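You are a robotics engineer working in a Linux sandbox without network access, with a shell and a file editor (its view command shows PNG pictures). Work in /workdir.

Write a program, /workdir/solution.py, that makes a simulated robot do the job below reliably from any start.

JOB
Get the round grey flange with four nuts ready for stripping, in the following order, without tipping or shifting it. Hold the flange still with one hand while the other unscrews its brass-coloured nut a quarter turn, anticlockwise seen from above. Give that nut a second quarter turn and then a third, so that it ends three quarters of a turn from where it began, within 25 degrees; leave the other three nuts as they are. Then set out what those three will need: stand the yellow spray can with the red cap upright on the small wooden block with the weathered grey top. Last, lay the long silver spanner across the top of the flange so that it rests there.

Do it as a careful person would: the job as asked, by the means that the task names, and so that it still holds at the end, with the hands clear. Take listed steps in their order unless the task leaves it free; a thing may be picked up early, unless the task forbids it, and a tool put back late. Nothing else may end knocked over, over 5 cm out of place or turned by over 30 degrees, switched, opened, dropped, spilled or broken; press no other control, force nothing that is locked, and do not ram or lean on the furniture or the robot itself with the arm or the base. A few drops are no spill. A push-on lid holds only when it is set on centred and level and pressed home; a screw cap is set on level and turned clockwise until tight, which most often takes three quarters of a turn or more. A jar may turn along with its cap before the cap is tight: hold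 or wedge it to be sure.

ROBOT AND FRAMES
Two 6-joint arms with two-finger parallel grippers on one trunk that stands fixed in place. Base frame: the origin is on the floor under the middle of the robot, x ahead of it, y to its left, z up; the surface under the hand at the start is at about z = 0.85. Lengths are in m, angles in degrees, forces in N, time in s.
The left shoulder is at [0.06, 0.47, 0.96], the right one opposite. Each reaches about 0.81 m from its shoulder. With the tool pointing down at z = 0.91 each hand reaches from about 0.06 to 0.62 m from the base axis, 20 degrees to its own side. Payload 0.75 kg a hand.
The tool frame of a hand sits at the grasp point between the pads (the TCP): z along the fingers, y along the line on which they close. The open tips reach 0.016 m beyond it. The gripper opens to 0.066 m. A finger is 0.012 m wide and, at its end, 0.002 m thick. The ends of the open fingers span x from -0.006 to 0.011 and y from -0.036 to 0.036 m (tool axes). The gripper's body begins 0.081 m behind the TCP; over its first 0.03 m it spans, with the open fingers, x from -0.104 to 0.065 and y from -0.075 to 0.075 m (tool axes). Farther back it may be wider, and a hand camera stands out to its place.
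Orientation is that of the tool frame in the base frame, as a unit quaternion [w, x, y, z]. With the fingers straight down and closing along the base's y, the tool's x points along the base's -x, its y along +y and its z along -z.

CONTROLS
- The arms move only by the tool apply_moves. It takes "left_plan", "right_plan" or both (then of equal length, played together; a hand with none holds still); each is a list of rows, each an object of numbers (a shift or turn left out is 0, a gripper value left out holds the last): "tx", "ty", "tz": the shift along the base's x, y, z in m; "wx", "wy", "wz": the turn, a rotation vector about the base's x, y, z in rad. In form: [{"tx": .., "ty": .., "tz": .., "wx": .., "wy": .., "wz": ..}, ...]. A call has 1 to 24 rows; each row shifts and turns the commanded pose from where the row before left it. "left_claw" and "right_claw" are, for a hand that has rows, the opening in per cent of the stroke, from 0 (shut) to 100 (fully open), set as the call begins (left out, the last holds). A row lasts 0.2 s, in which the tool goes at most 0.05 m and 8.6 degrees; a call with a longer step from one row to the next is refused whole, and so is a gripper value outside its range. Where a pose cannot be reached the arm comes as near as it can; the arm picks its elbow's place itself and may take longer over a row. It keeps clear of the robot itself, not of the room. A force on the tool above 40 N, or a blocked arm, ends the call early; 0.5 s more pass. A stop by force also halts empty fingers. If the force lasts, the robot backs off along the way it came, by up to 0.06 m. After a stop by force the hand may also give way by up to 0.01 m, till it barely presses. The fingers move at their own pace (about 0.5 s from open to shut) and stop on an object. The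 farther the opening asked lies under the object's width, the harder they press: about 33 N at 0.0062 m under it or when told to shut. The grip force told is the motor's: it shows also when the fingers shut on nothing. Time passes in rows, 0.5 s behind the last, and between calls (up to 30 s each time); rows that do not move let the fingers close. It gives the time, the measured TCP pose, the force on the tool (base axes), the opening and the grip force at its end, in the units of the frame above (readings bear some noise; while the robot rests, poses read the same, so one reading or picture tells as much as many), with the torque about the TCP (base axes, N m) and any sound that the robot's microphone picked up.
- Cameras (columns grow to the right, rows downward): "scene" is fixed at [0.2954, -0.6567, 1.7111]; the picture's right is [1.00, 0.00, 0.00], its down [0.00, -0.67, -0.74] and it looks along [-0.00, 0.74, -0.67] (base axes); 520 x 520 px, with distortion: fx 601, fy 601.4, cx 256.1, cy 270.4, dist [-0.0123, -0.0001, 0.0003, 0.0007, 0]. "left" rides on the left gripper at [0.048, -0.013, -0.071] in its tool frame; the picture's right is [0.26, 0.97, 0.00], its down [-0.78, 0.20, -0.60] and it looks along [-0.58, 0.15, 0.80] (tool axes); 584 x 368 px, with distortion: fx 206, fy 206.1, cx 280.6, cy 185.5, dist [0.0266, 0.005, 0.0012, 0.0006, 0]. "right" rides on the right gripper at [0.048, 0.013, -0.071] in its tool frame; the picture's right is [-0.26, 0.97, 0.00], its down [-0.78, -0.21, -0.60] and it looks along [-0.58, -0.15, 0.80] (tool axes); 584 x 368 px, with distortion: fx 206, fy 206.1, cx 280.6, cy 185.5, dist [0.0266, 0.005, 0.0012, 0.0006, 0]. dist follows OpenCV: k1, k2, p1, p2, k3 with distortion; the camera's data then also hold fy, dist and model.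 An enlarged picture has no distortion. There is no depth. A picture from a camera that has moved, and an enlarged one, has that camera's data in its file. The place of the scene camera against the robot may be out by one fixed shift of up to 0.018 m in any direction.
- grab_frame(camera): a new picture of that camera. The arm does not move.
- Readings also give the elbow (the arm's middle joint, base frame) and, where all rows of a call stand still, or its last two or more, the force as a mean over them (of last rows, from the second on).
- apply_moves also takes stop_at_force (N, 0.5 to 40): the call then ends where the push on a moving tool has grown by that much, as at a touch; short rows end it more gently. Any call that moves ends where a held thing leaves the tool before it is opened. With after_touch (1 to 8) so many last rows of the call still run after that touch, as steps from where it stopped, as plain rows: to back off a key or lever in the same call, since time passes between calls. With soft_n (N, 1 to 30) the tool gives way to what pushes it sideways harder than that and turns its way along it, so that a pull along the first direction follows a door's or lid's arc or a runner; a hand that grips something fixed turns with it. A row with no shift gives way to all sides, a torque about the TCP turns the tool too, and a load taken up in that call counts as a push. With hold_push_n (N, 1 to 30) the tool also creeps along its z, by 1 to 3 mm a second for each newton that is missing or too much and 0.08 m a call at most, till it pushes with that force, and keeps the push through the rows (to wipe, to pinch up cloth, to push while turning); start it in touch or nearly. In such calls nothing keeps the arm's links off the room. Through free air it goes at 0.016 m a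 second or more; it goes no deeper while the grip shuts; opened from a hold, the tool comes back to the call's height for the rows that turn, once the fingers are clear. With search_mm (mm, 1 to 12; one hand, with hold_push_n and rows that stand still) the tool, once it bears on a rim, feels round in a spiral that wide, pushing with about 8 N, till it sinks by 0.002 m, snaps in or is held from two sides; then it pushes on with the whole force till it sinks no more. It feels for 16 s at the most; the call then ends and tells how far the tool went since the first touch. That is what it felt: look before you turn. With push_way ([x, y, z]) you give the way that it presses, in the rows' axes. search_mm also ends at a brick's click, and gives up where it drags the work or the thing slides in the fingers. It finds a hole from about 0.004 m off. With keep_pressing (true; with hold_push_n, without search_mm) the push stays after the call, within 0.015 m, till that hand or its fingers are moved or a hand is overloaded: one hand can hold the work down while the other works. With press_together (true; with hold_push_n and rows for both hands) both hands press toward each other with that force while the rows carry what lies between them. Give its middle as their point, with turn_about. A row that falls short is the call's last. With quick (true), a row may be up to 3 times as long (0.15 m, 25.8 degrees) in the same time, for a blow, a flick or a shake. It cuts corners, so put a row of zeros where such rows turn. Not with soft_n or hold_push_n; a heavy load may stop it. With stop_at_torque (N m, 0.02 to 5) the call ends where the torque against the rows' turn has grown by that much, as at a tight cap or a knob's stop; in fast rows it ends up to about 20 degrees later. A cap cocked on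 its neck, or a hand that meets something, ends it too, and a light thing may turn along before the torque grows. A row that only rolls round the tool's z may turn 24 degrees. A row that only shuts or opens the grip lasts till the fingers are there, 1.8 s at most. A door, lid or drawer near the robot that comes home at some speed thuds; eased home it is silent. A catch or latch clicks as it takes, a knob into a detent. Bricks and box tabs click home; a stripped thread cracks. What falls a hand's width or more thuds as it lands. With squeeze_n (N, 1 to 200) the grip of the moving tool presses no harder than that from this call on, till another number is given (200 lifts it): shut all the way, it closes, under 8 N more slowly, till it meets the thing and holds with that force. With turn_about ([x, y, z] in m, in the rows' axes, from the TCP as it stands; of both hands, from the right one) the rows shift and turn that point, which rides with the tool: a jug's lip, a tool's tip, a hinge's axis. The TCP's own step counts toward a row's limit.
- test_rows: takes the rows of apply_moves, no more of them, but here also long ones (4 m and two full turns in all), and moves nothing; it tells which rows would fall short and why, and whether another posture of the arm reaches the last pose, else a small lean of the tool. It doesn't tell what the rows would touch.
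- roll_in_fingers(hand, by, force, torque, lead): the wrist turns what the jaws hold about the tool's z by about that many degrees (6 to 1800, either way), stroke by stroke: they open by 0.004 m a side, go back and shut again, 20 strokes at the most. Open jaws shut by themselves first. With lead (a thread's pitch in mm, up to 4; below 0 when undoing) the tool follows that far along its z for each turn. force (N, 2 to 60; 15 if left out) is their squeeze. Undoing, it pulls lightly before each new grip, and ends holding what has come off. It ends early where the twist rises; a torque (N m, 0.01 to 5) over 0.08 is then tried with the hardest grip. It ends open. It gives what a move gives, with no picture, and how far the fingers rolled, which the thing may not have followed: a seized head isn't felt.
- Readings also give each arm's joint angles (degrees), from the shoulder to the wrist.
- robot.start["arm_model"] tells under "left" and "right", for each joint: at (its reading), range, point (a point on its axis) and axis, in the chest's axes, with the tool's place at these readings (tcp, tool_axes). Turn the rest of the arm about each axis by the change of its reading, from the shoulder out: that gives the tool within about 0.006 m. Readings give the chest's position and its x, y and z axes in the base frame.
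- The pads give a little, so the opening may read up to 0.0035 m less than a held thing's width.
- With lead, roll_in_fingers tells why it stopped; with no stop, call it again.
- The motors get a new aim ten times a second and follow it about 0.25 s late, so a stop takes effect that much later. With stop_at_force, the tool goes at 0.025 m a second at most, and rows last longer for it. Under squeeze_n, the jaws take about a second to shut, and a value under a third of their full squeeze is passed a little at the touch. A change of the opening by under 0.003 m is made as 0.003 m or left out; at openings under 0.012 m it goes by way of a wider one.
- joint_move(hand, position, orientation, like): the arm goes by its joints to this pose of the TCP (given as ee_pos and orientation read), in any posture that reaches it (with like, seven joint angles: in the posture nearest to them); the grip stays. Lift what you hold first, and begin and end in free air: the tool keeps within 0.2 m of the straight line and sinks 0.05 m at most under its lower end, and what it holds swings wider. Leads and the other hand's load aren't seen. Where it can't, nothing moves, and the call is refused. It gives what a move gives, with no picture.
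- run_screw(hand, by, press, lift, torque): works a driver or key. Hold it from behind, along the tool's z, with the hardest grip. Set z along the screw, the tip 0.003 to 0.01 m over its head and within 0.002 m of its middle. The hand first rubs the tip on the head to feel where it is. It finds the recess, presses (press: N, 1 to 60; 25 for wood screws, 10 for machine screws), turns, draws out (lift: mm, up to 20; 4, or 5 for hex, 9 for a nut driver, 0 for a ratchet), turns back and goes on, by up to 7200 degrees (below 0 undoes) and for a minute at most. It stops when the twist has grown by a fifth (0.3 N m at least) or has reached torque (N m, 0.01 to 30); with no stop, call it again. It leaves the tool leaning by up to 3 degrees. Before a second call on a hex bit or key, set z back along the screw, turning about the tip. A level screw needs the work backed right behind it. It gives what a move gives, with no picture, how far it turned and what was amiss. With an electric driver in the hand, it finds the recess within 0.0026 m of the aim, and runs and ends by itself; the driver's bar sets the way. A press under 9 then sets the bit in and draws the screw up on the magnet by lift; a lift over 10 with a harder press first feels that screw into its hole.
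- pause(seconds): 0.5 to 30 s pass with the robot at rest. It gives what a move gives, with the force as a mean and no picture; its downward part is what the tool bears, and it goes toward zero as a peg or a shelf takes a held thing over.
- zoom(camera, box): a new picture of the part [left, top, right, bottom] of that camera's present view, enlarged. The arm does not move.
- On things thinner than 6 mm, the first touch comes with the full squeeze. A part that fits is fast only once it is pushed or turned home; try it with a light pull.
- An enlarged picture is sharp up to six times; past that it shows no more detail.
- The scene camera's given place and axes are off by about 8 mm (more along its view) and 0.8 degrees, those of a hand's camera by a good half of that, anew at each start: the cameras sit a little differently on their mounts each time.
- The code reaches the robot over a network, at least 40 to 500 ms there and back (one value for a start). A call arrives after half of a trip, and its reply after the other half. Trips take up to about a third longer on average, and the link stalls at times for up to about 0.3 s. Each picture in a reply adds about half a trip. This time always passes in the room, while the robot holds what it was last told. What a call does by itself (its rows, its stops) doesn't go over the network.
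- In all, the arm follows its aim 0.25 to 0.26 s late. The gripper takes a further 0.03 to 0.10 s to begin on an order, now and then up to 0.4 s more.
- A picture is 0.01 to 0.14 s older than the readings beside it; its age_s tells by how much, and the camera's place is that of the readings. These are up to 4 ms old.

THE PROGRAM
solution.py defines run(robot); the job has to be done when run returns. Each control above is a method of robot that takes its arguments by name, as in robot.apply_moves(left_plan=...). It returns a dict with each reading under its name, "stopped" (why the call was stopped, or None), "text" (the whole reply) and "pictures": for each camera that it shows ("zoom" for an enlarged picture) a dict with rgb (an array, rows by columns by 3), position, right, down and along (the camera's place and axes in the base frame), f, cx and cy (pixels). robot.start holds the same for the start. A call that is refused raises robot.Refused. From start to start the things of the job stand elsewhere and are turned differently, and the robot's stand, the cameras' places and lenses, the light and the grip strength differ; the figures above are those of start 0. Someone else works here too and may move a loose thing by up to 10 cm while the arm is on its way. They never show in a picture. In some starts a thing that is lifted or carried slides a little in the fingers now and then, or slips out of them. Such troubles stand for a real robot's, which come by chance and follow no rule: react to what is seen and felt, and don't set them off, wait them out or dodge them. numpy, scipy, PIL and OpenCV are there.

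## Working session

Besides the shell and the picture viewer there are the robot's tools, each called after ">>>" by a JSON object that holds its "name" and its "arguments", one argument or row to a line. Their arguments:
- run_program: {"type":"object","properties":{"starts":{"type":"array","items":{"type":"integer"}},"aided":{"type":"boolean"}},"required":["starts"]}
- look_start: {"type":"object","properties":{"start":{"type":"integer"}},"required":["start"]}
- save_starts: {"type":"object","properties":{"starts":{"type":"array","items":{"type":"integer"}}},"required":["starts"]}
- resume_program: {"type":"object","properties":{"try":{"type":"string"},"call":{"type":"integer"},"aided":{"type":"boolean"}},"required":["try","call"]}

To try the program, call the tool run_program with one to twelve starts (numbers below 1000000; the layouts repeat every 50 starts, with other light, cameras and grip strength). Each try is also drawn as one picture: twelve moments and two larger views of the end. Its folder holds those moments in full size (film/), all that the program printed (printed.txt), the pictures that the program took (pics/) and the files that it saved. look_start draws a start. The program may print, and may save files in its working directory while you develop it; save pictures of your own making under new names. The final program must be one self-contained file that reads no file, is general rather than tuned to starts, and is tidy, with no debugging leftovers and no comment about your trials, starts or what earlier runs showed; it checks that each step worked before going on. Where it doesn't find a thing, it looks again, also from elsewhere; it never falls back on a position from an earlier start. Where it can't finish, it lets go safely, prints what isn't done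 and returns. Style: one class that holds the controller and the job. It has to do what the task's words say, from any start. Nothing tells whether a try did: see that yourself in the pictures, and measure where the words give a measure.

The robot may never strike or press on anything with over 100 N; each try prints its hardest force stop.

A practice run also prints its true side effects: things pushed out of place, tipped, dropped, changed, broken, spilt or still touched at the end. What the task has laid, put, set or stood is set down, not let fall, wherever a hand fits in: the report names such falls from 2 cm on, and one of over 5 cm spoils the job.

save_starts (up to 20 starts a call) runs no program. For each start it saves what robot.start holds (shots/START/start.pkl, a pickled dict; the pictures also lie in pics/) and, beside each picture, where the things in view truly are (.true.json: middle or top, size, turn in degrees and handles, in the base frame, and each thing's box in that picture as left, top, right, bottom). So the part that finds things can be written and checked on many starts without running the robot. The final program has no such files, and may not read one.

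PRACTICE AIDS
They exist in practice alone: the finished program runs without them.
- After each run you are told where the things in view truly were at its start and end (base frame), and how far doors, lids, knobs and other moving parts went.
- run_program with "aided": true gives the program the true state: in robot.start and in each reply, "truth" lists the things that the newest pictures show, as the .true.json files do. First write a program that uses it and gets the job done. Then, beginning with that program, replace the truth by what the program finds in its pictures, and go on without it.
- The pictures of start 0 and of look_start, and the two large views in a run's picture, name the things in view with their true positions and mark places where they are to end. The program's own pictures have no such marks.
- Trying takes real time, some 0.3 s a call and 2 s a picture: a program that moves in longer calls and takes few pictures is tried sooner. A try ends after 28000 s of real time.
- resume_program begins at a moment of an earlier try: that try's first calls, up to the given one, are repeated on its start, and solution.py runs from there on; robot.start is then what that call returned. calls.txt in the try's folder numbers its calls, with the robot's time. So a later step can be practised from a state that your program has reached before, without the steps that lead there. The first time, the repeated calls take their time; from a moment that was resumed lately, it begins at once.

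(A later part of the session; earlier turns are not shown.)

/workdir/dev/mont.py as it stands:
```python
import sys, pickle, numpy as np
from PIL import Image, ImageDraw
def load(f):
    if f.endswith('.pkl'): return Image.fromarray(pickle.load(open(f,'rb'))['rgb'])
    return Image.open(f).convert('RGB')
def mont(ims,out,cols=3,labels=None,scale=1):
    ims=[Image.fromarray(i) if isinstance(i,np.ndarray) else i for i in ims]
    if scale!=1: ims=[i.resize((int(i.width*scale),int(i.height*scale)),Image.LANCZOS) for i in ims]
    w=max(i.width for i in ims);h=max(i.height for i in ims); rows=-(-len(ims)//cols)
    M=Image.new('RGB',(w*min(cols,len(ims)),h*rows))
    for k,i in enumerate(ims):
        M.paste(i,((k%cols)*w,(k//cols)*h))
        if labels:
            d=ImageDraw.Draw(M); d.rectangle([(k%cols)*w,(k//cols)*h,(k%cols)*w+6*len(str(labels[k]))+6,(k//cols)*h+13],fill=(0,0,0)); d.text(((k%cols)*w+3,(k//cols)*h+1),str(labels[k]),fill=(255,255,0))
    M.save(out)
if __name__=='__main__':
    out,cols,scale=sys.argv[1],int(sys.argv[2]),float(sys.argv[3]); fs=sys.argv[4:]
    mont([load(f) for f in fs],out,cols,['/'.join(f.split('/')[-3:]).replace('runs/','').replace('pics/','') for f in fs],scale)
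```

```bash
cd /workdir; cat src/c_vision.py
```

```text
# -------------------------------------------------------------------- vision

# What the inside of an edge has against its outside, as weights on: lighter,
# darker, bluer, yellower, redder, greener. A clear edge scores 1 or more.
LIGHTER = np.array([9.0, 0, 0, 0, 0, 0])
DARKER = np.array([0, 5.0, 0, 0, 0, 0])
GREYER = np.array([0, 0, 11.0, 0, 0, 0])
YELLOWER = np.array([0, 0, 0, 5.0, 0, 0])
REDDER = np.array([0, 0, 0, 0, 5.0, 0])
GREENER = np.array([0, 0, 0, 0, 0, 5.0])


def project(view, points):
    """Pixels at which points show; those behind the camera land far outside."""
    d = np.asarray(points, float) - view["position"]
    depth = d @ view["along"]
    x, y = (np.clip(d @ view[a] / np.maximum(depth, 1e-4), -4, 4) for a in ("right", "down"))
    k1, k2, p1, p2, k3 = view.get("dist", np.zeros(5))
    r2 = x * x + y * y
    gain = 1 + r2 * (k1 + r2 * (k2 + r2 * k3))
    gain = np.maximum(gain, 0.7)
    u = x * gain + 2 * p1 * x * y + p2 * (r2 + 2 * x * x)
    v = y * gain + p1 * (r2 + 2 * y * y) + 2 * p2 * x * y
    pixels = np.stack([view["f"] * u + view["cx"], view.get("fy", view["f"]) * v + view["cy"]], -1)
    return np.where(depth[..., None] > 1e-4, pixels, -1e4)


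def sample(image, pixels):
    """Image values at an array of pixels; 0 outside the image."""
    count = pixels.size // 2
    table = np.resize(pixels.astype(np.float32), (count // 256 + 1, 256, 2))
    values = cv2.remap(image, table, None, cv2.INTER_LINEAR)
    return values.reshape(-1, *image.shape[2:])[:count].reshape(pixels.shape[:-1] + image.shape[2:])


def colour_maps(rgb):
    """Lightness, blueness and redness of each pixel."""
    r, g, b = cv2.split(cv2.GaussianBlur(rgb.astype(np.float32), (0, 0), 0.7))
    return cv2.merge([(r + g + b) / 765, (b - r) / (b + r + 20), (r - g) / (r + g + 20)])


def make_view(picture):
    """A picture with its colour maps, a mask that is 1 where nothing hides it, and the bench's colour."""
    view = dict(picture, maps=colour_maps(picture["rgb"]), clear=np.ones(picture["rgb"].shape[:2], np.float32))
    return dict(view, wood=wood_colour(view))


def masked(view, hulls, margin):
    """The view without what lies behind these convex hulls, or within a margin of them (degrees)."""
    clear = np.ones_like(view["clear"])
    for hull in hulls:
        ahead = hull[(hull - view["position"]) @ view["along"] > 0.004]
        if len(ahead) > 2:
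            pixels = project(dict(view, dist=np.zeros(5)), ahead)
            cv2.fillConvexPoly(clear, cv2.convexHull(pixels.astype(np.int32)), 0)
    size = 2 * int(np.radians(margin) * view["f"]) + 1
    return dict(view, clear=view["clear"] * cv2.erode(clear, np.ones((size, size))))


def ramp(value, low, high):
    return np.clip((value - low) / (high - low), 0, 1)


def wood_colour(view):
    """Lightness, blueness and redness of the bench top in this view."""
    x, y = np.meshgrid(np.arange(0.25, 0.75, 0.01), np.arange(-0.7, 0.7, 0.01))
    pixels = project(view, np.dstack([x, y, np.full_like(x, BENCH_Z)]))
    seen = sample(view["maps"], pixels)[sample(view["clear"], pixels) > 0.99]
    light, blue, red = seen.T
    wood = seen[(light > 0.35) & (blue < -0.06) & (blue > -0.4) & (red < 0.2)]
    return np.median(wood, axis=0) if len(wood) > 30 else np.array([0.8, -0.18, 0.07])


def surface_classes(maps, wood):
    """How well each pixel matches the surfaces that matter, from 0 to 1."""
    light, blue, red = maps[..., 0] / wood[0], maps[..., 1] - wood[1], maps[..., 2] - wood[2]
    plain = ramp(blue, 0.45, 0.35) * ramp(np.abs(red + 0.05), 0.16, 0.10)
    return dict(
        wood=ramp(blue, 0.08, 0.03) * ramp(blue, -0.22, -0.14) * ramp(light, 0.35, 0.5) * ramp(red, 0.2, 0.12),
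        flange=plain * ramp(blue, 0.11, 0.17) * ramp(light, 0.3, 0.42) * ramp(light, 0.98, 0.86),
        block=plain * ramp(blue, 0.01, 0.05) * ramp(blue, 0.20, 0.15) * ramp(light, 0.42, 0.55) * ramp(light, 1.04, 0.96),
        beam=plain * ramp(blue + light - 1, 0.04, 0.12) * ramp(light, 0.98, 1.04),
        spanner=plain * ramp(blue, 0.04, 0.13) * ramp(light, 0.35, 0.5),
        red=ramp(red, 0.15, 0.25) * ramp(maps[..., 1], -0.15, -0.25) * ramp(light, 0.1, 0.2),
        yellow=ramp(blue, -0.18, -0.32) * ramp(red, 0.14, 0.07) * ramp(light, 0.15, 0.3))


def surfaces_at(view, points):
    """The surface classes that show at points, 0 where they are hidden, and which of the points show."""
    pixels = project(view, points)
    clear = sample(view["clear"], pixels) > 0.99
    classes = surface_classes(sample(view["maps"], pixels), view["wood"])
    return {surface: match * clear for surface, match in classes.items()}, clear


def bareness(views, points):
    """For each point, how surely one of the views sees bare bench through it, from 0 to 1."""
    return np.max([surfaces_at(view, points)[0]["wood"] for view in views], axis=0)


def templates(name, u, v):
    """(surface, region, weight) triples that describe a flat-topped thing from above."""
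    def box(length, width):
        return (np.abs(u) < length / 2) & (np.abs(v) < width / 2)

    r = np.hypot(u, v)
    if name == "flange":
        return [("flange", (r > BORE_R + 0.003) & (r < FLANGE_R - 0.003), 1.0),
                ("flange", (r > FLANGE_R + 0.01) & (r < FLANGE_R + 0.04), -0.8),
                ("flange", r < BORE_R - 0.005, -0.15)]
    if name == "spanner":
        beside = (np.abs(u) < 0.09) & (np.abs(np.abs(v) - 0.022) < 0.006)
        beyond = (np.abs(np.abs(u) - 0.165) < 0.02) & (np.abs(v) < 0.008)
        return [("spanner", box(0.24, 0.010), 1.0), ("spanner", beside & (v > 0), -0.6),
                ("spanner", beside & (v < 0), -0.6), ("spanner", beyond, -0.5)]
    length, width, _ = BLOCK if name == "block" else BEAM
    return [(name, box(length - 0.006, width - 0.006), 1.0),
            (name, box(length + 0.05, width + 0.05) & ~box(length + 0.01, width + 0.01), -0.9)]


def peaks(points, scores, apart, count):
    """Indices of the best scores whose points lie this far apart."""
    found, scores = [], scores.copy()
    while len(found) < count and scores.max(initial=0) > 0.15:
        found.append(scores.argmax())
        scores[np.linalg.norm(points - points[found[-1]], axis=1) < apart] = -1
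    return found


def search_flat(view, name, near, reach):
    """The likeliest places of a flat-topped thing that stands level with a point, within reach: [(pose, score)]."""
    step = 0.003 if name == "spanner" else 0.004
    half = int(dict(flange=0.12, block=0.12, spanner=0.19, beam=0.25)[name] / step)
    span = int(reach / step) + half
    x, y = np.meshgrid(*[np.arange(-span, span + 1) * step] * 2)
    feet = near + np.dstack([x, y, np.zeros_like(x)])
    classes, clear = surfaces_at(view, feet + TOP[name] * UP)

    def mean_over(surface, region, least):
        kernel = (region / region.sum()).astype(np.float32)
        total, seen = (cv2.filter2D(a.astype(np.float32), -1, kernel, borderType=cv2.BORDER_CONSTANT)
                       for a in (classes[surface], clear))
        return total / np.maximum(seen, least)

    u, v = np.meshgrid(*[np.arange(-half, half + 1) * step] * 2)
    yaws = np.arange(0.0, 180.0, dict(flange=180, block=9, spanner=3, beam=4)[name])
    scores = np.array([sum(weight * mean_over(surface, region, 0.5 if weight > 0 else 0.3)
                           for surface, region, weight in templates(name, c * u + s * v, c * v - s * u))
                       for c, s, _ in map(bearing, yaws)])
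    inside = np.hypot(x, y) <= reach
    feet, best, yaw = feet[inside], scores.max(axis=0)[inside], yaws[scores.argmax(axis=0)][inside]
    count, flips = (10, (0, 180)) if name == "spanner" else (5, (0,))
    return [((feet[k], turn(UP, yaw[k] + flip)), best[k]) for k in peaks(feet, best, 0.04, count) for flip in flips]


# Spots on and beside the can: whether red or yellow, the weight, and the place toward the eye, aside and up.
CAN_SPOTS = np.array(
    [(red, 1, *(radius * bearing(angle)[:2]), height) for red, radius, heights in [
        (1, CAP_R, (0.194, 0.211, 0.228)), (1, CAN_R, (0.031, 0.044, 0.174)), (0, CAN_R, (0.006, 0.018, 0.057, 0.11, 0.161))]
     for height in heights for angle in (-55, 0, 55)]
    + [(height > 0.18, -1, 0, side * (CAN_R + 0.006), height) for side in (1, -1) for height in (0.08, 0.14, 0.20, 0.22)]
    + [(1, -1, -CAP_R, aside, CAN_H + 0.008) for aside in (-0.01, 0.01)])


def search_can(view, near, reach, rise, frames):
    """The likeliest places of the can, its middle this high over a point and turned by one of these frames."""
    x, y, z = np.meshgrid(*[np.arange(-reach, reach, 0.004)] * 2, rise)
    middles = near + np.stack([x, y, z], -1)[np.hypot(x, y) <= reach]
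    if reach > 0.1:
        classes = surfaces_at(view, middles[:, None] + np.outer([0, 0.03, 0.09], frames[0][2, 2] * UP))[0]
        middles = middles[(classes["yellow"] + classes["red"]).max(axis=1) > 0.3]
    red, weights, places = CAN_SPOTS[:, 0] > 0, CAN_SPOTS[:, 1], CAN_SPOTS[:, 2:] - CAN_H / 2 * UP
    scores = []
    for frame in frames:
        aside = np.cross(frame[:, 2], view["position"] - middles)
        aside /= np.linalg.norm(aside, axis=1, keepdims=True)
        axes = np.stack([np.cross(aside, frame[:, 2]), aside, np.broadcast_to(frame[:, 2], aside.shape)], axis=1)
        classes, clear = surfaces_at(view, middles[:, None] + places @ axes)
        scores.append(np.where(red, classes["red"], classes["yellow"]) @ weights / np.maximum(clear[:, weights > 0].sum(axis=1), 18))
    best, frame = np.max(scores, axis=0), np.array(frames)[np.argmax(scores, axis=0)]
    return [((middles[k] - CAN_H / 2 * frame[k][:, 2], frame[k]), best[k]) for k in peaks(middles, best, 0.012, 8)]


def line(a, b, count, kind):
    """Edge points (position, direction, kind) from a to b, with the inside on their left."""
    a, b = np.asarray(a, float), np.asarray(b, float)
    along = (np.arange(count)[:, None] + 0.5) / count
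    return np.c_[a + along * (b - a), np.tile(np.r_[(b - a) / np.linalg.norm(b - a), kind], (count, 1))]


def arc(radius, z, start, end, count, kind, centre=(0.0, 0.0)):
    a = np.radians(start + (end - start) * (np.arange(count) + 0.5) / count)
    way = np.sign(end - start)
    return np.c_[centre[0] + radius * np.cos(a), centre[1] + radius * np.sin(a), np.full(count, z),
                 -way * np.sin(a), way * np.cos(a), np.zeros(count), np.tile(kind, (count, 1))]


def polygon(corners, z, spacing, kind):
    pairs = zip(corners, corners[1:] + corners[:1])
    return np.vstack([line([*a, z], [*b, z], max(2, round(level_distance(a, b) / spacing)), kind) for a, b in pairs])


def facing(eye, radius):
    """Headings between which a round upright thing's wall faces the eye."""
    half = np.degrees(np.arccos(min(1.0, radius / max(np.hypot(eye[0], eye[1]), 1e-6))))
    return heading(eye) - half, heading(eye) + half


def flanks(eye, radius, low, high, count, kind):
    left, right = (radius * bearing(a) for a in facing(eye, radius))
    return np.vstack([line(right + low * UP, right + high * UP, count, kind),
                      line(left + high * UP, left + low * UP, count, kind)])


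def flange_outline(eye):
    start, end = facing(eye, FLANGE_R)
    count = int((end - start) / 5)
    parts = [arc(FLANGE_R, FLANGE_H, end, start + 360, 72 - count, GREYER),
             arc(BORE_R, FLANGE_H, 360, 0, 40, LIGHTER + GREYER)]
    if count > 8:
        parts += [arc(FLANGE_R, FLANGE_H, start + 10, end - 10, count, LIGHTER),
                  arc(FLANGE_R, 0.0, start + 10, end - 10, count // 2, (GREYER + DARKER) / 2),
                  flanks(eye, FLANGE_R, 0.003, FLANGE_H - 0.003, 3, GREYER)]
    return np.vstack(parts)


def nut_outline(eye):
    """The brass nut's top face, with a corner on the x axis, and the end of its stud."""
    corners = [tuple(NUT_FLATS / np.sqrt(3) * bearing(60 * k)[:2]) for k in range(6)]
    edges = polygon(corners, BRASS_TOP, 0.0012, YELLOWER + LIGHTER)
    start, end = facing(eye, STUD_R)
    return np.vstack([edges, arc(STUD_R, BRASS_TOP, start, end, 10, DARKER)])


def can_outline(eye):
    """The can's flanks, its foot, the edges of its two red bands and its cap."""
    start, end = facing(eye, CAN_R)
    front = start + 15, end - 15
    parts = [flanks(eye, CAN_R, 0.055, 0.160, 14, YELLOWER), flanks(eye, CAP_R, 0.192, 0.222, 10, REDDER)]
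    parts += [arc(radius, z, *front, 10, kind) for radius, z, kind in [
        (CAN_R, 0.0, YELLOWER), (CAN_R, 0.0248, REDDER), (CAN_R, 0.0498, GREENER),
        (CAN_R, 0.1682, REDDER), (CAN_R, 0.1806, GREENER), (CAP_R, 0.1868, REDDER)]]
    if eye[2] > CAN_H:
        parts.append(arc(0.0244, CAN_H, end + 35, start + 325, 14, REDDER))
    return np.vstack(parts)


def slab_outline(size, kind):
    x, y = size[0] / 2, size[1] / 2
    return polygon([(x, y), (-x, y), (-x, -y), (x, -y)], size[2], size[1] / 14, kind)


def spanner_outline(eye):
    """The spanner with its ring at -x and its open jaw at +x."""
    w, z = SPANNER_W / 2, SPANNER_H
    jaw = [(0.100, -w), (0.111, -0.0193), (0.128, -0.0175), (0.134, -0.0098), (0.116, -0.0098), (0.111, 0.0)]
    jaw += [(x, -y) for x, y in reversed(jaw[:-1])]
    return np.vstack([line([-0.10, -w, z], [0.098, -w, z], 36, GREYER), line([0.098, w, z], [-0.10, w, z], 36, GREYER),
                      arc(0.016, z, 35, 325, 18, GREYER, (-0.118, 0)), arc(0.010, z, 360, 0, 12, GREYER, (-0.118, 0))]
                     + [line([*a, z], [*b, z], 3, GREYER) for a, b in zip(jaw, jaw[1:])])


def fingers_outline(gap):
    """The ends of both fingers as the hand's own camera sees them, in the tool frame."""
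    corners = np.array([(0.0136, 0.0132, -0.025), (0.0085, 0.0027, 0), (0.0085, -0.0003, 0),
                        (-0.0009, -0.0003, 0), (-0.0099, 0.0022, -0.025)]) + [0, gap / 2, TIP_Z]
    edges = [(corners[0], corners[1]), (corners[2], corners[3]), (corners[3], corners[4])]
    edges += [(b * [1, -1, 1], a * [1, -1, 1]) for a, b in edges]
    return np.vstack([line(a, b, 12, DARKER) for a, b in edges])


OUTLINES = dict(flange=flange_outline, can=can_outline, spanner=spanner_outline,
                block=lambda eye: slab_outline(BLOCK, 1.3 * GREYER),
                beam=lambda eye: slab_outline(BEAM, (LIGHTER + GREYER) * 0.7))


LEAST_MATCH = dict(flange=0.5, can=0.55, spanner=0.66, block=0.5, beam=0.4)
KNOWN_SCORE = 0.45  # what the last known pose counts for beside those that a search comes up with


def nudged(pose, change):
    """A pose shifted by change[:3] and turned about its own origin by the rotation vector change[3:]."""
    return pose[0] + change[:3], Rotation.from_rotvec(change[3:]).as_matrix() @ pose[1]


def find_edges(view, pixels, normals, kinds, window):
    """For each point, the offset along its normal to the likeliest edge, and that edge's strength."""
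    blur = max(1.0, window / 4)
    steps = np.arange(-int(2.5 * window + 3 * blur), int(2.5 * window + 3 * blur) + 1)
    spots = pixels[:, None] + steps[None, :, None] * normals[:, None]
    sideways = blur * normals[:, None, ::-1] * [1, -1]
    profile = sum(sample(view["maps"], spots + k * sideways) for k in (-1, 0, 1)) / 3
    fall = -gaussian_filter1d(profile, blur, axis=1, order=1, mode="nearest") * 2.5 * np.hypot(blur, 1.2)
    response = (np.maximum(np.stack([fall, -fall], -1), 0).reshape(*fall.shape[:2], 6) * kinds[:, None]).sum(-1)
    response *= gaussian_filter1d(sample(view["clear"], spots), blur, axis=1) > 0.98
    before, middle, after = response[:, :-2], response[:, 1:-1], response[:, 2:]
    peak = (middle > before) & (middle >= after) & (before > 0) & (after > 0)
    score = peak * np.tanh(middle) * np.exp(-0.5 * (steps[1:-1] / window) ** 2)
    row, best = np.arange(len(pixels)), score.argmax(axis=1)
    a, b, c = before[row, best], middle[row, best], after[row, best]
    offset = steps[1:-1][best] + 0.5 * (c - a) / np.maximum(2 * b - a - c, 1e-6)
    found = score[row, best] > 0.01
    return np.where(found, offset, 0.0), found * ramp(b, 0.15, 0.7)


def fit(view, outline, guess, spread, window):
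    """Draw an outline onto the picture's edges.

    spread holds how far the guess may be off (x, y, z in m, then turns about them in
    degrees) and window how far its edges may be from the true ones (m). Returns the
    pose, the share of the visible outline that lies on edges, and the share visible.
    """
    prior = np.r_[spread[:3], np.radians(spread[3:])] ** -2.0
    pose = guess
    middle = place(guess, outline(local(guess, view["position"]))[:, :3]).mean(axis=0)
    scale = view["f"] / np.linalg.norm(middle - view["position"])
    finest = max(1.2, 0.0006 * scale)
    for width in np.r_[np.geomspace(max(window * scale, finest), finest, 9), finest, finest]:
        edges = outline(local(pose, view["position"]))
        pixels = project(view, place(pose, edges[:, :3]))
        along = project(view, place(pose, edges[:, :3] + 1e-4 * edges[:, 3:6])) - pixels
        normals = along[:, ::-1] * [-1, 1] / (np.linalg.norm(along, axis=1, keepdims=True) + 1e-12)
        visible = sample(view["clear"], pixels) > 0.99
        offset, strength = find_edges(view, pixels, normals, edges[:, 6:], width)
        slopes = np.stack([((project(view, place(nudged(pose, 1e-5 * axis), edges[:, :3])) - pixels)
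                            * normals).sum(axis=1) / 1e-5 for axis in np.eye(6)], axis=1) * visible[:, None]
        strayed = np.r_[pose[0] - guess[0], rotvec(pose[1] @ guess[1].T)]
        change = np.zeros(6)
        for _ in range(4):
            weight = strength / (1 + ((offset - slopes @ change) / (0.6 * width)) ** 2) ** 2 / width ** 2
            change = np.linalg.solve(slopes.T @ (weight[:, None] * slopes) + np.diag(prior),
                                     slopes.T @ (weight * offset) - prior * strayed)
        pose = nudged(pose, change)
    on_edge = strength * (np.abs(offset - slopes @ change) < 1.3 * finest) * visible
    return pose, float(on_edge.sum() / max(visible.sum(), 1)), float(visible.mean())


def face_brass(view, flange):
    """The flange's pose turned so that its x axis points at the brass nut, and how clear that is.

    Anticlockwise from the brass nut come the bright, the black and the rusty one.
    """
    yaws = np.arange(0, 360, 2)
    ring = [0.0075 * bearing(a) + z * UP for a in range(0, 360, 30) for z in (FLANGE_H + 0.008, FLANGE_H + 0.013)]
    pixels = project(view, place(flange, [BOLT_R * bearing(yaw) + np.array(ring) for yaw in yaws]))
    maps, clear = sample(view["maps"], pixels), sample(view["clear"], pixels) > 0.99
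    face = project(view, place(flange, [[r * bearing(yaw) + FLANGE_H * UP for yaw in yaws] for r in (0.036, 0.070)]))
    grey = np.median(sample(view["maps"], face)[sample(view["clear"], face) >= sample(view["clear"], face).max()], axis=0)
    light, blue, red = maps[..., 0] / grey[0], maps[..., 1] - grey[1], maps[..., 2] - grey[2]
    looks = [2 * ramp(blue, -0.15, -0.45) * ramp(red / np.minimum(blue, -0.01), -0.42, -0.3),
             ramp(light, 1.05, 1.5) * ramp(blue, -0.2, -0.12),
             ramp(light, 0.85, 0.5) * ramp(blue, -0.2, -0.12),
             1.5 * ramp(red, 0.08, 0.22) * ramp(red / np.minimum(blue, -0.01), -0.35, -0.47)]
    score = sum(np.roll((look * clear).mean(axis=1), -45 * k) for k, look in enumerate(looks))
    score = gaussian_filter1d(score, 1.5, mode="wrap")
    best = score.argmax()
    rival = score[np.abs(wrap(yaws - yaws[best])) > 30].max()
    return (flange[0], flange[1] @ turn(UP, yaws[best])), float(score[best] - rival)


def fit_nut(view, flange):
    """The brass nut's pose, with a corner on its x axis, and how well that fits."""
    guesses = [compose(flange, ([BOLT_R, 0, 0], turn(UP, yaw))) for yaw in range(0, 60, 15)]
    fits = [fit(view, nut_outline, guess, [0.002, 0.002, 0.0005, 0.01, 0.01, 10], 0.002) for guess in guesses]
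    pose, support, visible = max(fits, key=lambda result: result[1])
    return pose, support * min(1.0, visible / 0.5)


def through_nut(flange, fitted):
    """The flange's pose turned to point exactly at the fitted nut, if that fit is good."""
    nut, support = fitted
    return (flange[0], flange[1] @ turn(UP, heading(local(flange, nut[0])))) if support > 0.4 else flange


def search(view, name, near, reach, slant):
    """The likeliest poses of a thing whose foot is level with a point and within reach of it: [(pose, score)]."""
    if name != "can":
        return search_flat(view, name, near, reach)
    rises = CAN_H / 2 + 0.004 * np.arange(-int(2 * slant - 1), int(2 * slant))
    return search_can(view, near, reach, rises, [np.eye(3)])


def best_fit(view, name, candidates, slant):
    """The best of the scored poses, drawn onto the edges, or None. The view's level may be off by slant degrees."""
    spread = [0.02, 0.02, 0.004 * slant, slant, slant, 0.01 if name in ("flange", "can") else 8]
    best, most, by_edges = None, LEAST_MATCH[name], 0.85 if name == "spanner" else 0.5
    for pose, score in candidates:
        fitted, support, visible = fit(view, OUTLINES[name], pose, spread, 0.005 if name == "can" else 0.008)
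        match = by_edges * support * min(1.0, visible / 0.4) + (1 - by_edges) * score
        if match > most:
            best, most = fitted, match
    return best


def locate(view, name, known, reach, slant):
    """The pose of a thing that is within reach of a known pose, or None."""
    return best_fit(view, name, search(view, name, known[0], reach, slant) + [(known, KNOWN_SCORE)], slant)


RESTS_ON = dict(can="block", spanner="flange")
LEANING = 6  # the slant allowed for a spanner that may lie with one end on something
CAN_POINTS = np.array([CAN_R * bearing(a) + z * UP for a in range(0, 360, 30) for z in (0, 0.06, 0.12, CAN_H)])
FLANGE_POINTS = np.array([(FLANGE_R + 0.002) * bearing(a) + z * UP for a in range(0, 360, 15) for z in (0, FLANGE_H)])
CORES = dict(can=0.5 * CAN_POINTS[::4] + 0.01 * UP, spanner=np.outer(np.linspace(-0.11, 0.11, 9), [1, 0, 0]))


def seek(view, layout, name, near, reach, slant):
    """Locate a thing on the bench or on top of what it belongs on, leaving out what hides it or looks like it."""
    hulls = [place(layout[other], points) for other, points, matters in [
        ("can", CAN_POINTS, name != "can"), ("flange", FLANGE_POINTS, name == "spanner")] if matters and other in layout]
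    view, base = masked(view, hulls, 0), RESTS_ON.get(name)
    candidates = search(view, name, on_bench(*near[:2])[0], reach, slant)
    if base in layout and level_distance(layout[base][0], near) < reach + 0.07:
        candidates = [(pose, score) for pose, score in candidates
                      if thing_distance(base, layout[base], place(pose, CORES[name])).min() > 0]
        candidates += search(view, name, layout[base][0] + TOP[base] * UP, 0.07, slant)
    if name in layout:
        candidates.append((layout[name], KNOWN_SCORE))
    seen = best_fit(view, name, candidates, slant)
    return best_fit(view, name, candidates, LEANING) if seen is None and name == "spanner" else seen


def at_rest(name, seen):
    """A seen pose set level on the bench, or the can on the block. A raised spanner keeps its height and slope."""
    height = seen[0][2] - BENCH_Z
    if name == "spanner" and height > 0.011:
        return seen[0], turn(UP, yaw_of(seen)) @ turn([0, -1, 0], slope_of(seen))
    return shifted(on_bench(*seen[0][:2], yaw_of(seen)), (name == "can" and height > BLOCK[2] / 2) * BLOCK[2] * UP)
```

```bash
cd /workdir; cat dev/hooks.py dev/full.py dev/mk.py dev/sec.sh dev/around.sh dev/show.py dev/t_cv.py; ls runs/019_start15 | head -30
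```

```text
# ---- development hooks
import builtins as _b, pickle as _pk, time as _time
np.set_printoptions(precision=4, suppress=True, linewidth=200)
_LOG = open('log.txt', 'w')
_CALLS = open('calls.pkl', 'wb')
def log(*a): _b.print(*a, file=_LOG, flush=True)
def mm(v, d=1): return '[' + ' '.join(f'{x * 1000:.{d}f}' for x in v) + ']'
def ls(v, d=0): return '[' + ' '.join(f'{x:.{d}f}' for x in v) + ']'
class Proxy:
    def __init__(s, robot): s._r = robot; s.start = robot.start; s.Refused = robot.Refused; s.n = 0; s.job = None; s.truth = {}; s.note(robot.start); s.last = robot.start
    def note(s, r):
        for t in r.get('truth') or []: s.truth[t['name']] = t
    def __getattr__(s, name):
        def call(**kw):
            r = getattr(s._r, name)(**kw); s.n += 1; s.note(r)
            _pk.dump((s.n, name, kw, {k: v for k, v in r.items() if k not in ('pictures', 'truth')}), _CALLS); _CALLS.flush()
            if 'left_ee_pos' in r and s.job:
                for h in [h for h in HANDS if h + '_plan' in kw] or HANDS:
                    rows = kw.get(h + '_plan', []); d = np.sum([[q[k] for k in ROW_KEYS] for q in rows] + [STILL], axis=0)
                    p = np.array(r[h + '_ee_pos']); R = Rotation.from_quat(np.roll(r[h + '_orientation'], -1)).as_matrix(); o = 'left' if h == 'right' else 'right'
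                    log(f"#{s.n} t{r['t']:.0f} {h[0].upper()}{len(rows)}", *[f'{k}={round(v, 1) if isinstance(v, float) else v}' for k, v in kw.items() if not k.endswith(('_plan', '_way'))], mm(p), 'cmd', mm(d[:3]), f'{np.degrees(np.linalg.norm(d[3:])):.0f}d', 'err', mm(p - s.last[h + '_ee_pos'] - d[:3]),
                        'rot', f"{np.degrees(np.linalg.norm(rotvec(R @ s.job.aimed_axes[h].T))):.1f}", 'F', ls(r[h + '_force']), 'gap', round(r[h + '_finger_gap'] * 1000, 1), f"{r[h + '_gripper_force']:.0f}N", 'o', mm([r[o + '_ee_pos'][2]]), f"{r[o + '_force'][2]:.0f}", r['stopped'] or '')
                extra = [l for l in r['text'].split('\n') if l.strip() and not l.startswith(('left_', 'right_', 't:', 'chest')) and 'joints allow' not in l and not l.startswith('stops so far')]
                if extra: log('   ', ' | '.join(extra)[:400])
                s.last = r
            elif name == 'test_rows': log('test', r['text'][:300])
            return r
        return call
_view_of = FlangeJob.view_of
def view_of(self, camera, picture):
    v = _view_of(self, camera, picture); n = self.robot.n
    _pk.dump(dict({k: x for k, x in v.items() if k not in ('maps', 'clear')}, clear=v['clear'].astype(np.uint8), layout=dict(self.layout), tools={h: self.pose(h) for h in HANDS}, gaps={h: self.opening(h) for h in HANDS}, truth=dict(self.robot.truth)), open(f'v{n:03d}_{camera}.pkl', 'wb'))
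    log(f'  v{n:03d}_{camera}')
    return v
FlangeJob.view_of = view_of
def fmt(x):
    if isinstance(x, tuple) and len(x) == 2 and getattr(x[1], 'shape', 0) == (3, 3): return f'({mm(x[0])} yaw {yaw_of(x):.1f} tilt {tilt_of(x):.1f})'
    if isinstance(x, dict): return '{..}' if 'rgb' in x else '{' + ', '.join(f'{k}: {fmt(v)}' for k, v in x.items()) + '}'
    if isinstance(x, (tuple, list)): return '(' + ', '.join(fmt(y) for y in x[:6]) + ')'
    if isinstance(x, (float, np.floating)): return f'{x:.4g}'
    return str(x)
def trace(owner, name):
    f = owner[name] if isinstance(owner, dict) else getattr(owner, name)
    def g(*a, **k):
        r = f(*a, **k)
        log('  >', name, fmt([x for x in a if isinstance(x, (str, int, float))]), '->', fmt(r))
        if name == 'level': log('     skew', ls(np.degrees(rotvec(a[0].skew[a[1]])), 1), 'rise', mm([a[0].rise[a[1]]]))
        return r
    owner.__setitem__(name, g) if isinstance(owner, dict) else setattr(owner, name, g)
for _n in list(globals()):
    if _n in ('best_fit', 'face_brass', 'fit_nut', 'plan_hold', 'plan_aside', 'plan_spanner'): trace(globals(), _n)
for _n in dir(FlangeJob):
    if _n.startswith(('calibrate', 'settle', 'level', 'sight_can', 'spanner_')): trace(FlangeJob, _n)
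def dev_job(robot):
    for c in (*HANDS, 'scene'):
        if c not in robot.start.setdefault('pictures', {}): robot.start['pictures'][c] = robot.grab_frame(camera=c)['pictures'][c]
    p = Proxy(robot); job = FlangeJob(p); p.job = job; return job
def print(*a): _b.print(*a); log('!!!', *a)
_count = FlangeJob.count_turn
def count_turn(self, nut):
    _count(self, nut); t = self.robot.truth.get('brass flange nut', {}).get('now')
    log(f'  = turned {self.turned:.1f} truth', t and round(t - 1080, 1), 'nut in tool', mm(local(self.pose('left'), place(nut[0], [0, 0, BRASS_TOP]))))
FlangeJob.count_turn = count_turn
def announce(name):
    f = getattr(FlangeJob, name)
    def g(*a, **k):
        log('==', name); return f(*a, **k)
    setattr(FlangeJob, name, g)
for _n in ('turn_nut', 'hold_flange', 'press_flange', 'stroke', 'pick_can', 'carry_can', 'put_down', 'put_back', 'set_can_aside', 'stand_can', 'pick_spanner', 'let_go', 'lay_spanner', 'withdraw'): announce(_n)
_fit = fit
import sys as _sys
def fit(*a):
    r = _fit(*a)
    if _sys._getframe(1).f_locals.get('self') is not None and _sys._getframe(1).f_code.co_name not in ('<listcomp>', 'calibrate'): log('  > fit', fmt(r), 'moved', mm(r[0][0] - a[2][0]))
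    return r
_hold = FlangeJob.hold_flange
def hold_flange(self, hold):
    try: _hold(self, hold)
    finally:
        f = self.layout['flange']; P = self.pose('right'); t = local(f, place(P, np.vstack([finger_corners(s, self.opening('right'))[:4] for s in (1, -1)]))); t = t[t[:, 2].argmin()]
        log('  = hold miss', mm(P[0] - compose(f, hold.pose)[0]), 'tip r', mm([np.hypot(*t[:2]), t[2] - FLANGE_H]), 'slack', mm([reach_slack('right', self.reading('right'))]))
FlangeJob.hold_flange = hold_flange
_lies = FlangeJob.spanner_lies_level
def spanner_lies_level(self):
    r = _lies(self); log('  = truth', {k: self.robot.truth.get('bench spanner', {}).get(k) for k in ('centre', 'yaw', 'tilt')}); return r
FlangeJob.spanner_lies_level = spanner_lies_level
_slope = slope_of
def slope_of(p):
    r = _slope(p); log(f'  = slope {r:.1f} in', _sys._getframe(1).f_code.co_name, mm(p[0])); return r
def run(robot):
    try: dev_job(robot).run()
    except Exception as e:
        import traceback; log(traceback.format_exc()); print('CRASH', repr(e)[:150])
import sys,glob
src=''.join(open(f).read() for f in sorted(glob.glob('/workdir/src/*.py')))
if sys.argv[1]!='final': src+=open('/workdir/dev/hooks.py').read()+open('/workdir/dev/'+sys.argv[1]).read()
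compile(src,'solution.py','exec'); open('/workdir/solution.py','w').write(src)
#!/bin/bash
# sec.sh run from-pattern lines [skip-pattern]
awk -v p="$2" '$0 ~ p {f=1} f' runs/$1/log.txt | grep -v "^    stops so far" | grep -v "${4:-zzzz}" | sed -e 's/ rot [0-9.]* / /; s/ o \[[0-9.]*\] -\?[0-9]* / /; s/ 0d err/ err/; s/\.[0-9]\([] ]\)/\1/g' | cut -c1-170 | head -$3
#!/bin/bash
# around.sh run pattern before after
grep -B$3 -A$4 -m1 -- "$2" runs/$1/log.txt | grep -v "settle\|locate\|face_brass\|fit_nut\|level\|skew\|stroke" | sed -e 's/ rot [0-9.]* / /; s/ 0d err/ err/' | cut -c1-175
from t_cv import *
# show.py run/view ... : draws the layout as it stood at the NEXT saved view (i.e. after the fit)
ims=[];L=[]
args=sys.argv[1:]; sc=1
if args[0].startswith('x'): sc=float(args.pop(0)[1:])
for f in args:
    run,n=f.split('/'); fs=sorted(glob.glob(f'/workdir/runs/{run}/v*.pkl')); k=[i for i,x in enumerate(fs) if os.path.basename(x).startswith(f'v{int(n):03d}')][0]
    v=loadv(fs[k]); lay=pickle.load(open(fs[min(k+1,len(fs)-1)],'rb'))['layout']; im=v['rgb'].copy()
    for name,col in dict(can=(255,0,255),block=(0,255,255),spanner=(255,0,0),flange=(0,255,0)).items():
        if name in lay: draw(v,OUTLINES[name],lay[name],im,col)
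    ims.append(im);L.append(f)
mont(ims,'/workdir/dev/m.png',3,L,sc)
from lib import *
import sys
def loadv(f):
    v=pickle.load(open(f,'rb')); v['maps']=colour_maps(v['rgb']); v['clear']=v['clear'].astype(np.float32); return v
if __name__=='__main__':
    ims=[];L=[]
    for f in sys.argv[1:]:
        v=loadv('/workdir/runs/'+f+'.pkl'); im=draw(v,can_outline,v['layout']['can']); 
        if 'block' in v['layout']: draw(v,OUTLINES['block'],v['layout']['block'],im,(0,255,255))
        ims.append(im);L.append(f)
    mont(ims,'/workdir/dev/m.png',3,L)
calls.pkl
calls.txt
film
film.png
log.txt
pics
printed.txt
solution.py
v000_left.pkl
v000_right.pkl
v001_scene.pkl
v002_scene.pkl
v005_scene.pkl
v006_scene.pkl
v007_left.pkl
v008_left.pkl
v009_left.pkl
v013_right.pkl
v014_right.pkl
v015_scene.pkl
v019_right.pkl
v022_right.pkl
v029_left.pkl
v030_left.pkl
v033_left.pkl
v034_left.pkl
v038_left.pkl
v042_left.pkl
v049_left.pkl
v050_left.pkl
```

```bash
cd /workdir; grep -n "Trouble" runs/019_start15/printed.txt; grep -n "lay_spanner" runs/019_start15/log.txt | head; 
```

```text
1:Trouble: the can is not between the fingers.
2:Trouble: the spanner is not under the fingers.
3:Trouble: the spanner is not under the fingers.
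4:Trouble: the spanner is not under the fingers.
5:Trouble: the spanner is not under the fingers.
6:Trouble: the spanner is not under the fingers.
7:Trouble: the spanner is not under the fingers.
8:Trouble: the spanner is not under the fingers.
9:Trouble: the spanner is not under the fingers.
414:== lay_spanner
436:== lay_spanner
460:== lay_spanner
484:== lay_spanner
506:== lay_spanner
530:== lay_spanner
552:== lay_spanner
576:== lay_spanner
```

```bash
cd /workdir; dev/sec.sh 019_start15 "== lay_spanner" 46; for s in 13 20 22; do echo ---- $s;  dev/around.sh 019_start$s "not under the fingers" 12 0; done
```

```text
== lay_spanner
  v207_scene
  > best_fit (flange, 0.8) -> ([591 9 848] yaw -0 tilt 0.4)
  v208_scene
  > fit (([593 10 849] yaw -0 tilt 0.8), 0.9523, 1) moved [1 0 1]
  > face_brass () -> (([593 10 849] yaw 156 tilt 0.8), 2.889)
  > fit_nut () -> (([541 31 850] yaw 142 tilt 0.8), 0.8501)
  > best_fit (spanner, 0.8) -> ([407 220 850] yaw 98 tilt 0.4)
#209 t324 L1 left_claw=100 [304 383 1182] cmd [0 0 0] err [0 -0 0] F [0 -0 0] gap 66 0N 
#210 t328 L13 [358 256 1047] cmd [53 -128 -137] 16d err [0 1 2] F [2 0 6] gap 66 0N 
  v211_left
  > best_fit (spanner, 2) -> ([399 236 853] yaw 97 tilt 1.3)
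  > spanner_on_flange () -> False
  > plan_spanner () -> (([23 0 17] yaw -0 tilt 146.0), ([0 0 34] yaw -45 tilt 0.0))
== pick_spanner
#212 t334 L13 [393 257 962] cmd [37 3 -85] 52d err [-3 -1 -0] F [-2 0 4] gap 66 0N 
  > settle (left, 0.004, 0.01, 3) -> True
  v213_left
  > fit (([397 234 850] yaw 97 tilt 0.0), 0.0536, 0.5758) moved [-1 -2 0]
!!! Trouble: the spanner is not under the fingers.
== withdraw
#214 t339 L23 [310 381 1145] cmd [-88 123 192] 67d err [5 0 -9] F [1 1 -8] gap 66 0N 
== lay_spanner
  v215_scene
  > best_fit (flange, 0.8) -> ([591 9 848] yaw -0 tilt 0.4)
  v216_scene
  > fit (([593 10 850] yaw -0 tilt 0.8), 0.9525, 1) moved [1 0 1]
  > face_brass () -> (([593 10 850] yaw 156 tilt 0.8), 2.892)
  > fit_nut () -> (([542 30 850] yaw -159 tilt 0.8), 0.8488)
  > best_fit (spanner, 0.8) -> ([407 220 850] yaw 98 tilt 0.4)
#217 t347 L1 left_claw=100 [310 381 1148] cmd [0 0 0] err [0 0 2] F [4 -2 -3] gap 66 0N 
#218 t350 L13 [353 256 1051] cmd [48 -126 -103] 16d err [-4 1 6] F [-1 2 3] gap 66 0N 
  v219_left
  > best_fit (spanner, 2) -> ([399 236 853] yaw 98 tilt 1.3)
  > spanner_on_flange () -> False
  > plan_spanner () -> (([23 0 17] yaw -0 tilt 146.0), ([0 0 34] yaw -45 tilt 0.0))
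== pick_spanner
#220 t356 L13 [396 258 962] cmd [42 2 -89] 52d err [0 -1 0] F [1 -1 6] gap 66 0N 
#221 t357 L2 [395 259 952] cmd [-0 1 -10] err [-0 -0 -0] F [2 -2 6] gap 66 0N 
  > settle (left, 0.004, 0.01, 3) -> True
  v222_left
  > fit (([404 239 849] yaw 96 tilt 0.0), 0.1228, 0.5833) moved [4 3 -0]
!!! Trouble: the spanner is not under the fingers.
== withdraw
#223 t359 L8 [389 304 1004] cmd [-4 44 66] 2d err [-1 -0 -14] F [0 -1 -10] gap 66 0N 
#224 t364 L23 [309 380 1160] cmd [-85 77 150] 67d err [5 -0 5] F [2 1 -10] gap 66 0N 
---- 13
  > plan_spanner () -> (([-4.2 0.0 16.6] yaw -0.0 tilt 170.0), ([0.0 0.0 34.0] yaw 45.0 tilt 0.0))
== pick_spanner
#150 t237 L13 [257.0 317.0 966.2] cmd [38.9 -34.0 -85.6] 33d err [-2.2 -0.1 2.0] F [1 -1 6] gap 65.8 0N o [1176.8] 1 
#151 t238 L2 [259.6 316.6 955.6] cmd [2.2 0.1 -11.3] err [0.4 -0.5 0.7] F [0 -2 6] gap 65.8 0N o [1176.8] 2 
  v152_left
  > fit (([253.7 326.4 855.2] yaw 109.7 tilt 0.1), 0.9872, 0.5909) moved [-4.1 5.4 5.2]
#153 t240 L5 [255.8 323.0 919.0] cmd [-4.5 5.8 -36.9] err [0.7 0.6 0.3] F [-0 -1 7] gap 65.8 0N o [1176.9] 2 
#154 t241 L3 [255.4 323.5 905.9] cmd [-0.7 -0.6 -13.1] err [0.3 1.1 0.0] F [0 0 8] gap 65.8 0N o [1176.9] 1 
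  v155_left
  > fit (([258.2 324.9 851.5] yaw 111.0 tilt 0.1), 0.0251, 0.6288) moved [4.5 -1.5 1.5]
!!! Trouble: the spanner is not under the fingers.
---- 20
  > spanner_on_flange () -> False
  > plan_spanner () -> (([-3.8 0.0 15.7] yaw -0.0 tilt 178.0), ([0.0 0.0 34.0] yaw -135.0 tilt 0.0))
== pick_spanner
#181 t286 L23 [382.7 338.4 958.8] cmd [57.2 -20.2 -90.1] 67d err [-2.6 0.7 -4.3] F [-11 4 -1] gap 66.0 0N o [1178.4] 2 
  v182_left
  > fit (([386.1 347.8 854.6] yaw 90.0 tilt 0.1), 1, 0.6591) moved [0.9 6.3 4.6]
#183 t288 L5 [390.0 343.1 923.2] cmd [3.4 5.6 -39.7] err [3.9 -0.9 4.1] F [2 -2 6] gap 66.0 0N o [1178.4] 1 
#184 t289 L3 [385.8 344.4 905.9] cmd [-3.9 0.9 -16.6] err [-0.3 0.4 -0.7] F [2 -2 6] gap 66.0 0N o [1178.5] 2 
  v185_left
  > fit (([386.8 351.1 848.9] yaw 90.3 tilt 0.0), 0.01958, 0.6591) moved [0.6 3.2 -1.1]
!!! Trouble: the spanner is not under the fingers.
---- 22
  > plan_spanner () -> (([3.8 0.0 15.7] yaw 180.0 tilt 178.0), ([0.0 0.0 34.0] yaw 135.0 tilt 0.0))
== pick_spanner
#165 t273 L13 [253.1 243.9 963.8] cmd [40.0 -63.6 -84.6] 52d err [-4.5 6.4 1.2] F [-9 11 -2] gap 65.9 0N o [1176.4] 5 
#166 t274 L3 [256.9 236.7 952.4] cmd [4.5 -6.4 -10.8] err [-0.7 -0.8 -0.6] F [-9 11 -2] gap 65.9 0N o [1176.4] 5 
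  v167_left
  > fit (([261.7 249.4 855.2] yaw -100.0 tilt 0.1), 0.9975, 0.6439) moved [3.5 8.1 5.2]
#168 t276 L5 [264.2 239.4 920.7] cmd [4.2 8.9 -35.9] 1d err [3.1 -6.2 4.2] F [1 -2 8] gap 65.9 0N o [1176.6] 4 
#169 t277 L3 [260.5 245.2 906.5] cmd [-3.1 6.2 -15.3] err [-0.6 -0.4 1.1] F [-1 -2 8] gap 65.9 0N o [1176.6] 4 
  v170_left
  > fit (([265.8 248.6 850.1] yaw -99.6 tilt 0.0), 0.01431, 0.6591) moved [4.1 -0.8 0.1]
!!! Trouble: the spanner is not under the fingers.
```

```bash
cd /workdir/dev; python3 show.py 019_start15/211 019_start15/213 019_start15/222 019_start13/152 019_start13/155 019_start20/185; sed -n 1,80p lib.py
```

```text
import sys,types,glob,pickle,json,os
sys.path.insert(0,'/workdir/dev')
from mont import mont
def build(parts=None):
    fs=sorted(glob.glob('/workdir/src/*.py'))
    return ''.join(open(f).read() for f in fs if parts is None or os.path.basename(f)[0] in parts)
S=types.ModuleType('S'); exec(compile(build(),'solution','exec'),S.__dict__)
globals().update({k:v for k,v in S.__dict__.items() if not k.startswith('__')})
np.set_printoptions(precision=4,suppress=True,linewidth=200)
def qR(q): return Rotation.from_quat([q[1],q[2],q[3],q[0]]).as_matrix()
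def draw(view,outline,pose,im=None,col=(255,0,255),k=1):
    if im is None:
        im=view['rgb'].copy()
        if k!=1: im=cv2.resize(im,None,fx=k,fy=k,interpolation=cv2.INTER_CUBIC)
    e=outline(local(pose,view['position']))
    for u in (project(view,place(pose,e[:,:3]))+.5)*k-.5:
        if abs(u).max()<5000: cv2.circle(im,(int(round(u[0]*16)),int(round(u[1]*16))),14,col,-1,cv2.LINE_AA,4)
    return im
TN=dict(flange='bolted pipe flange',can='rust remover',block='weathered block',spanner='bench spanner',beam='pine trial beam')
```

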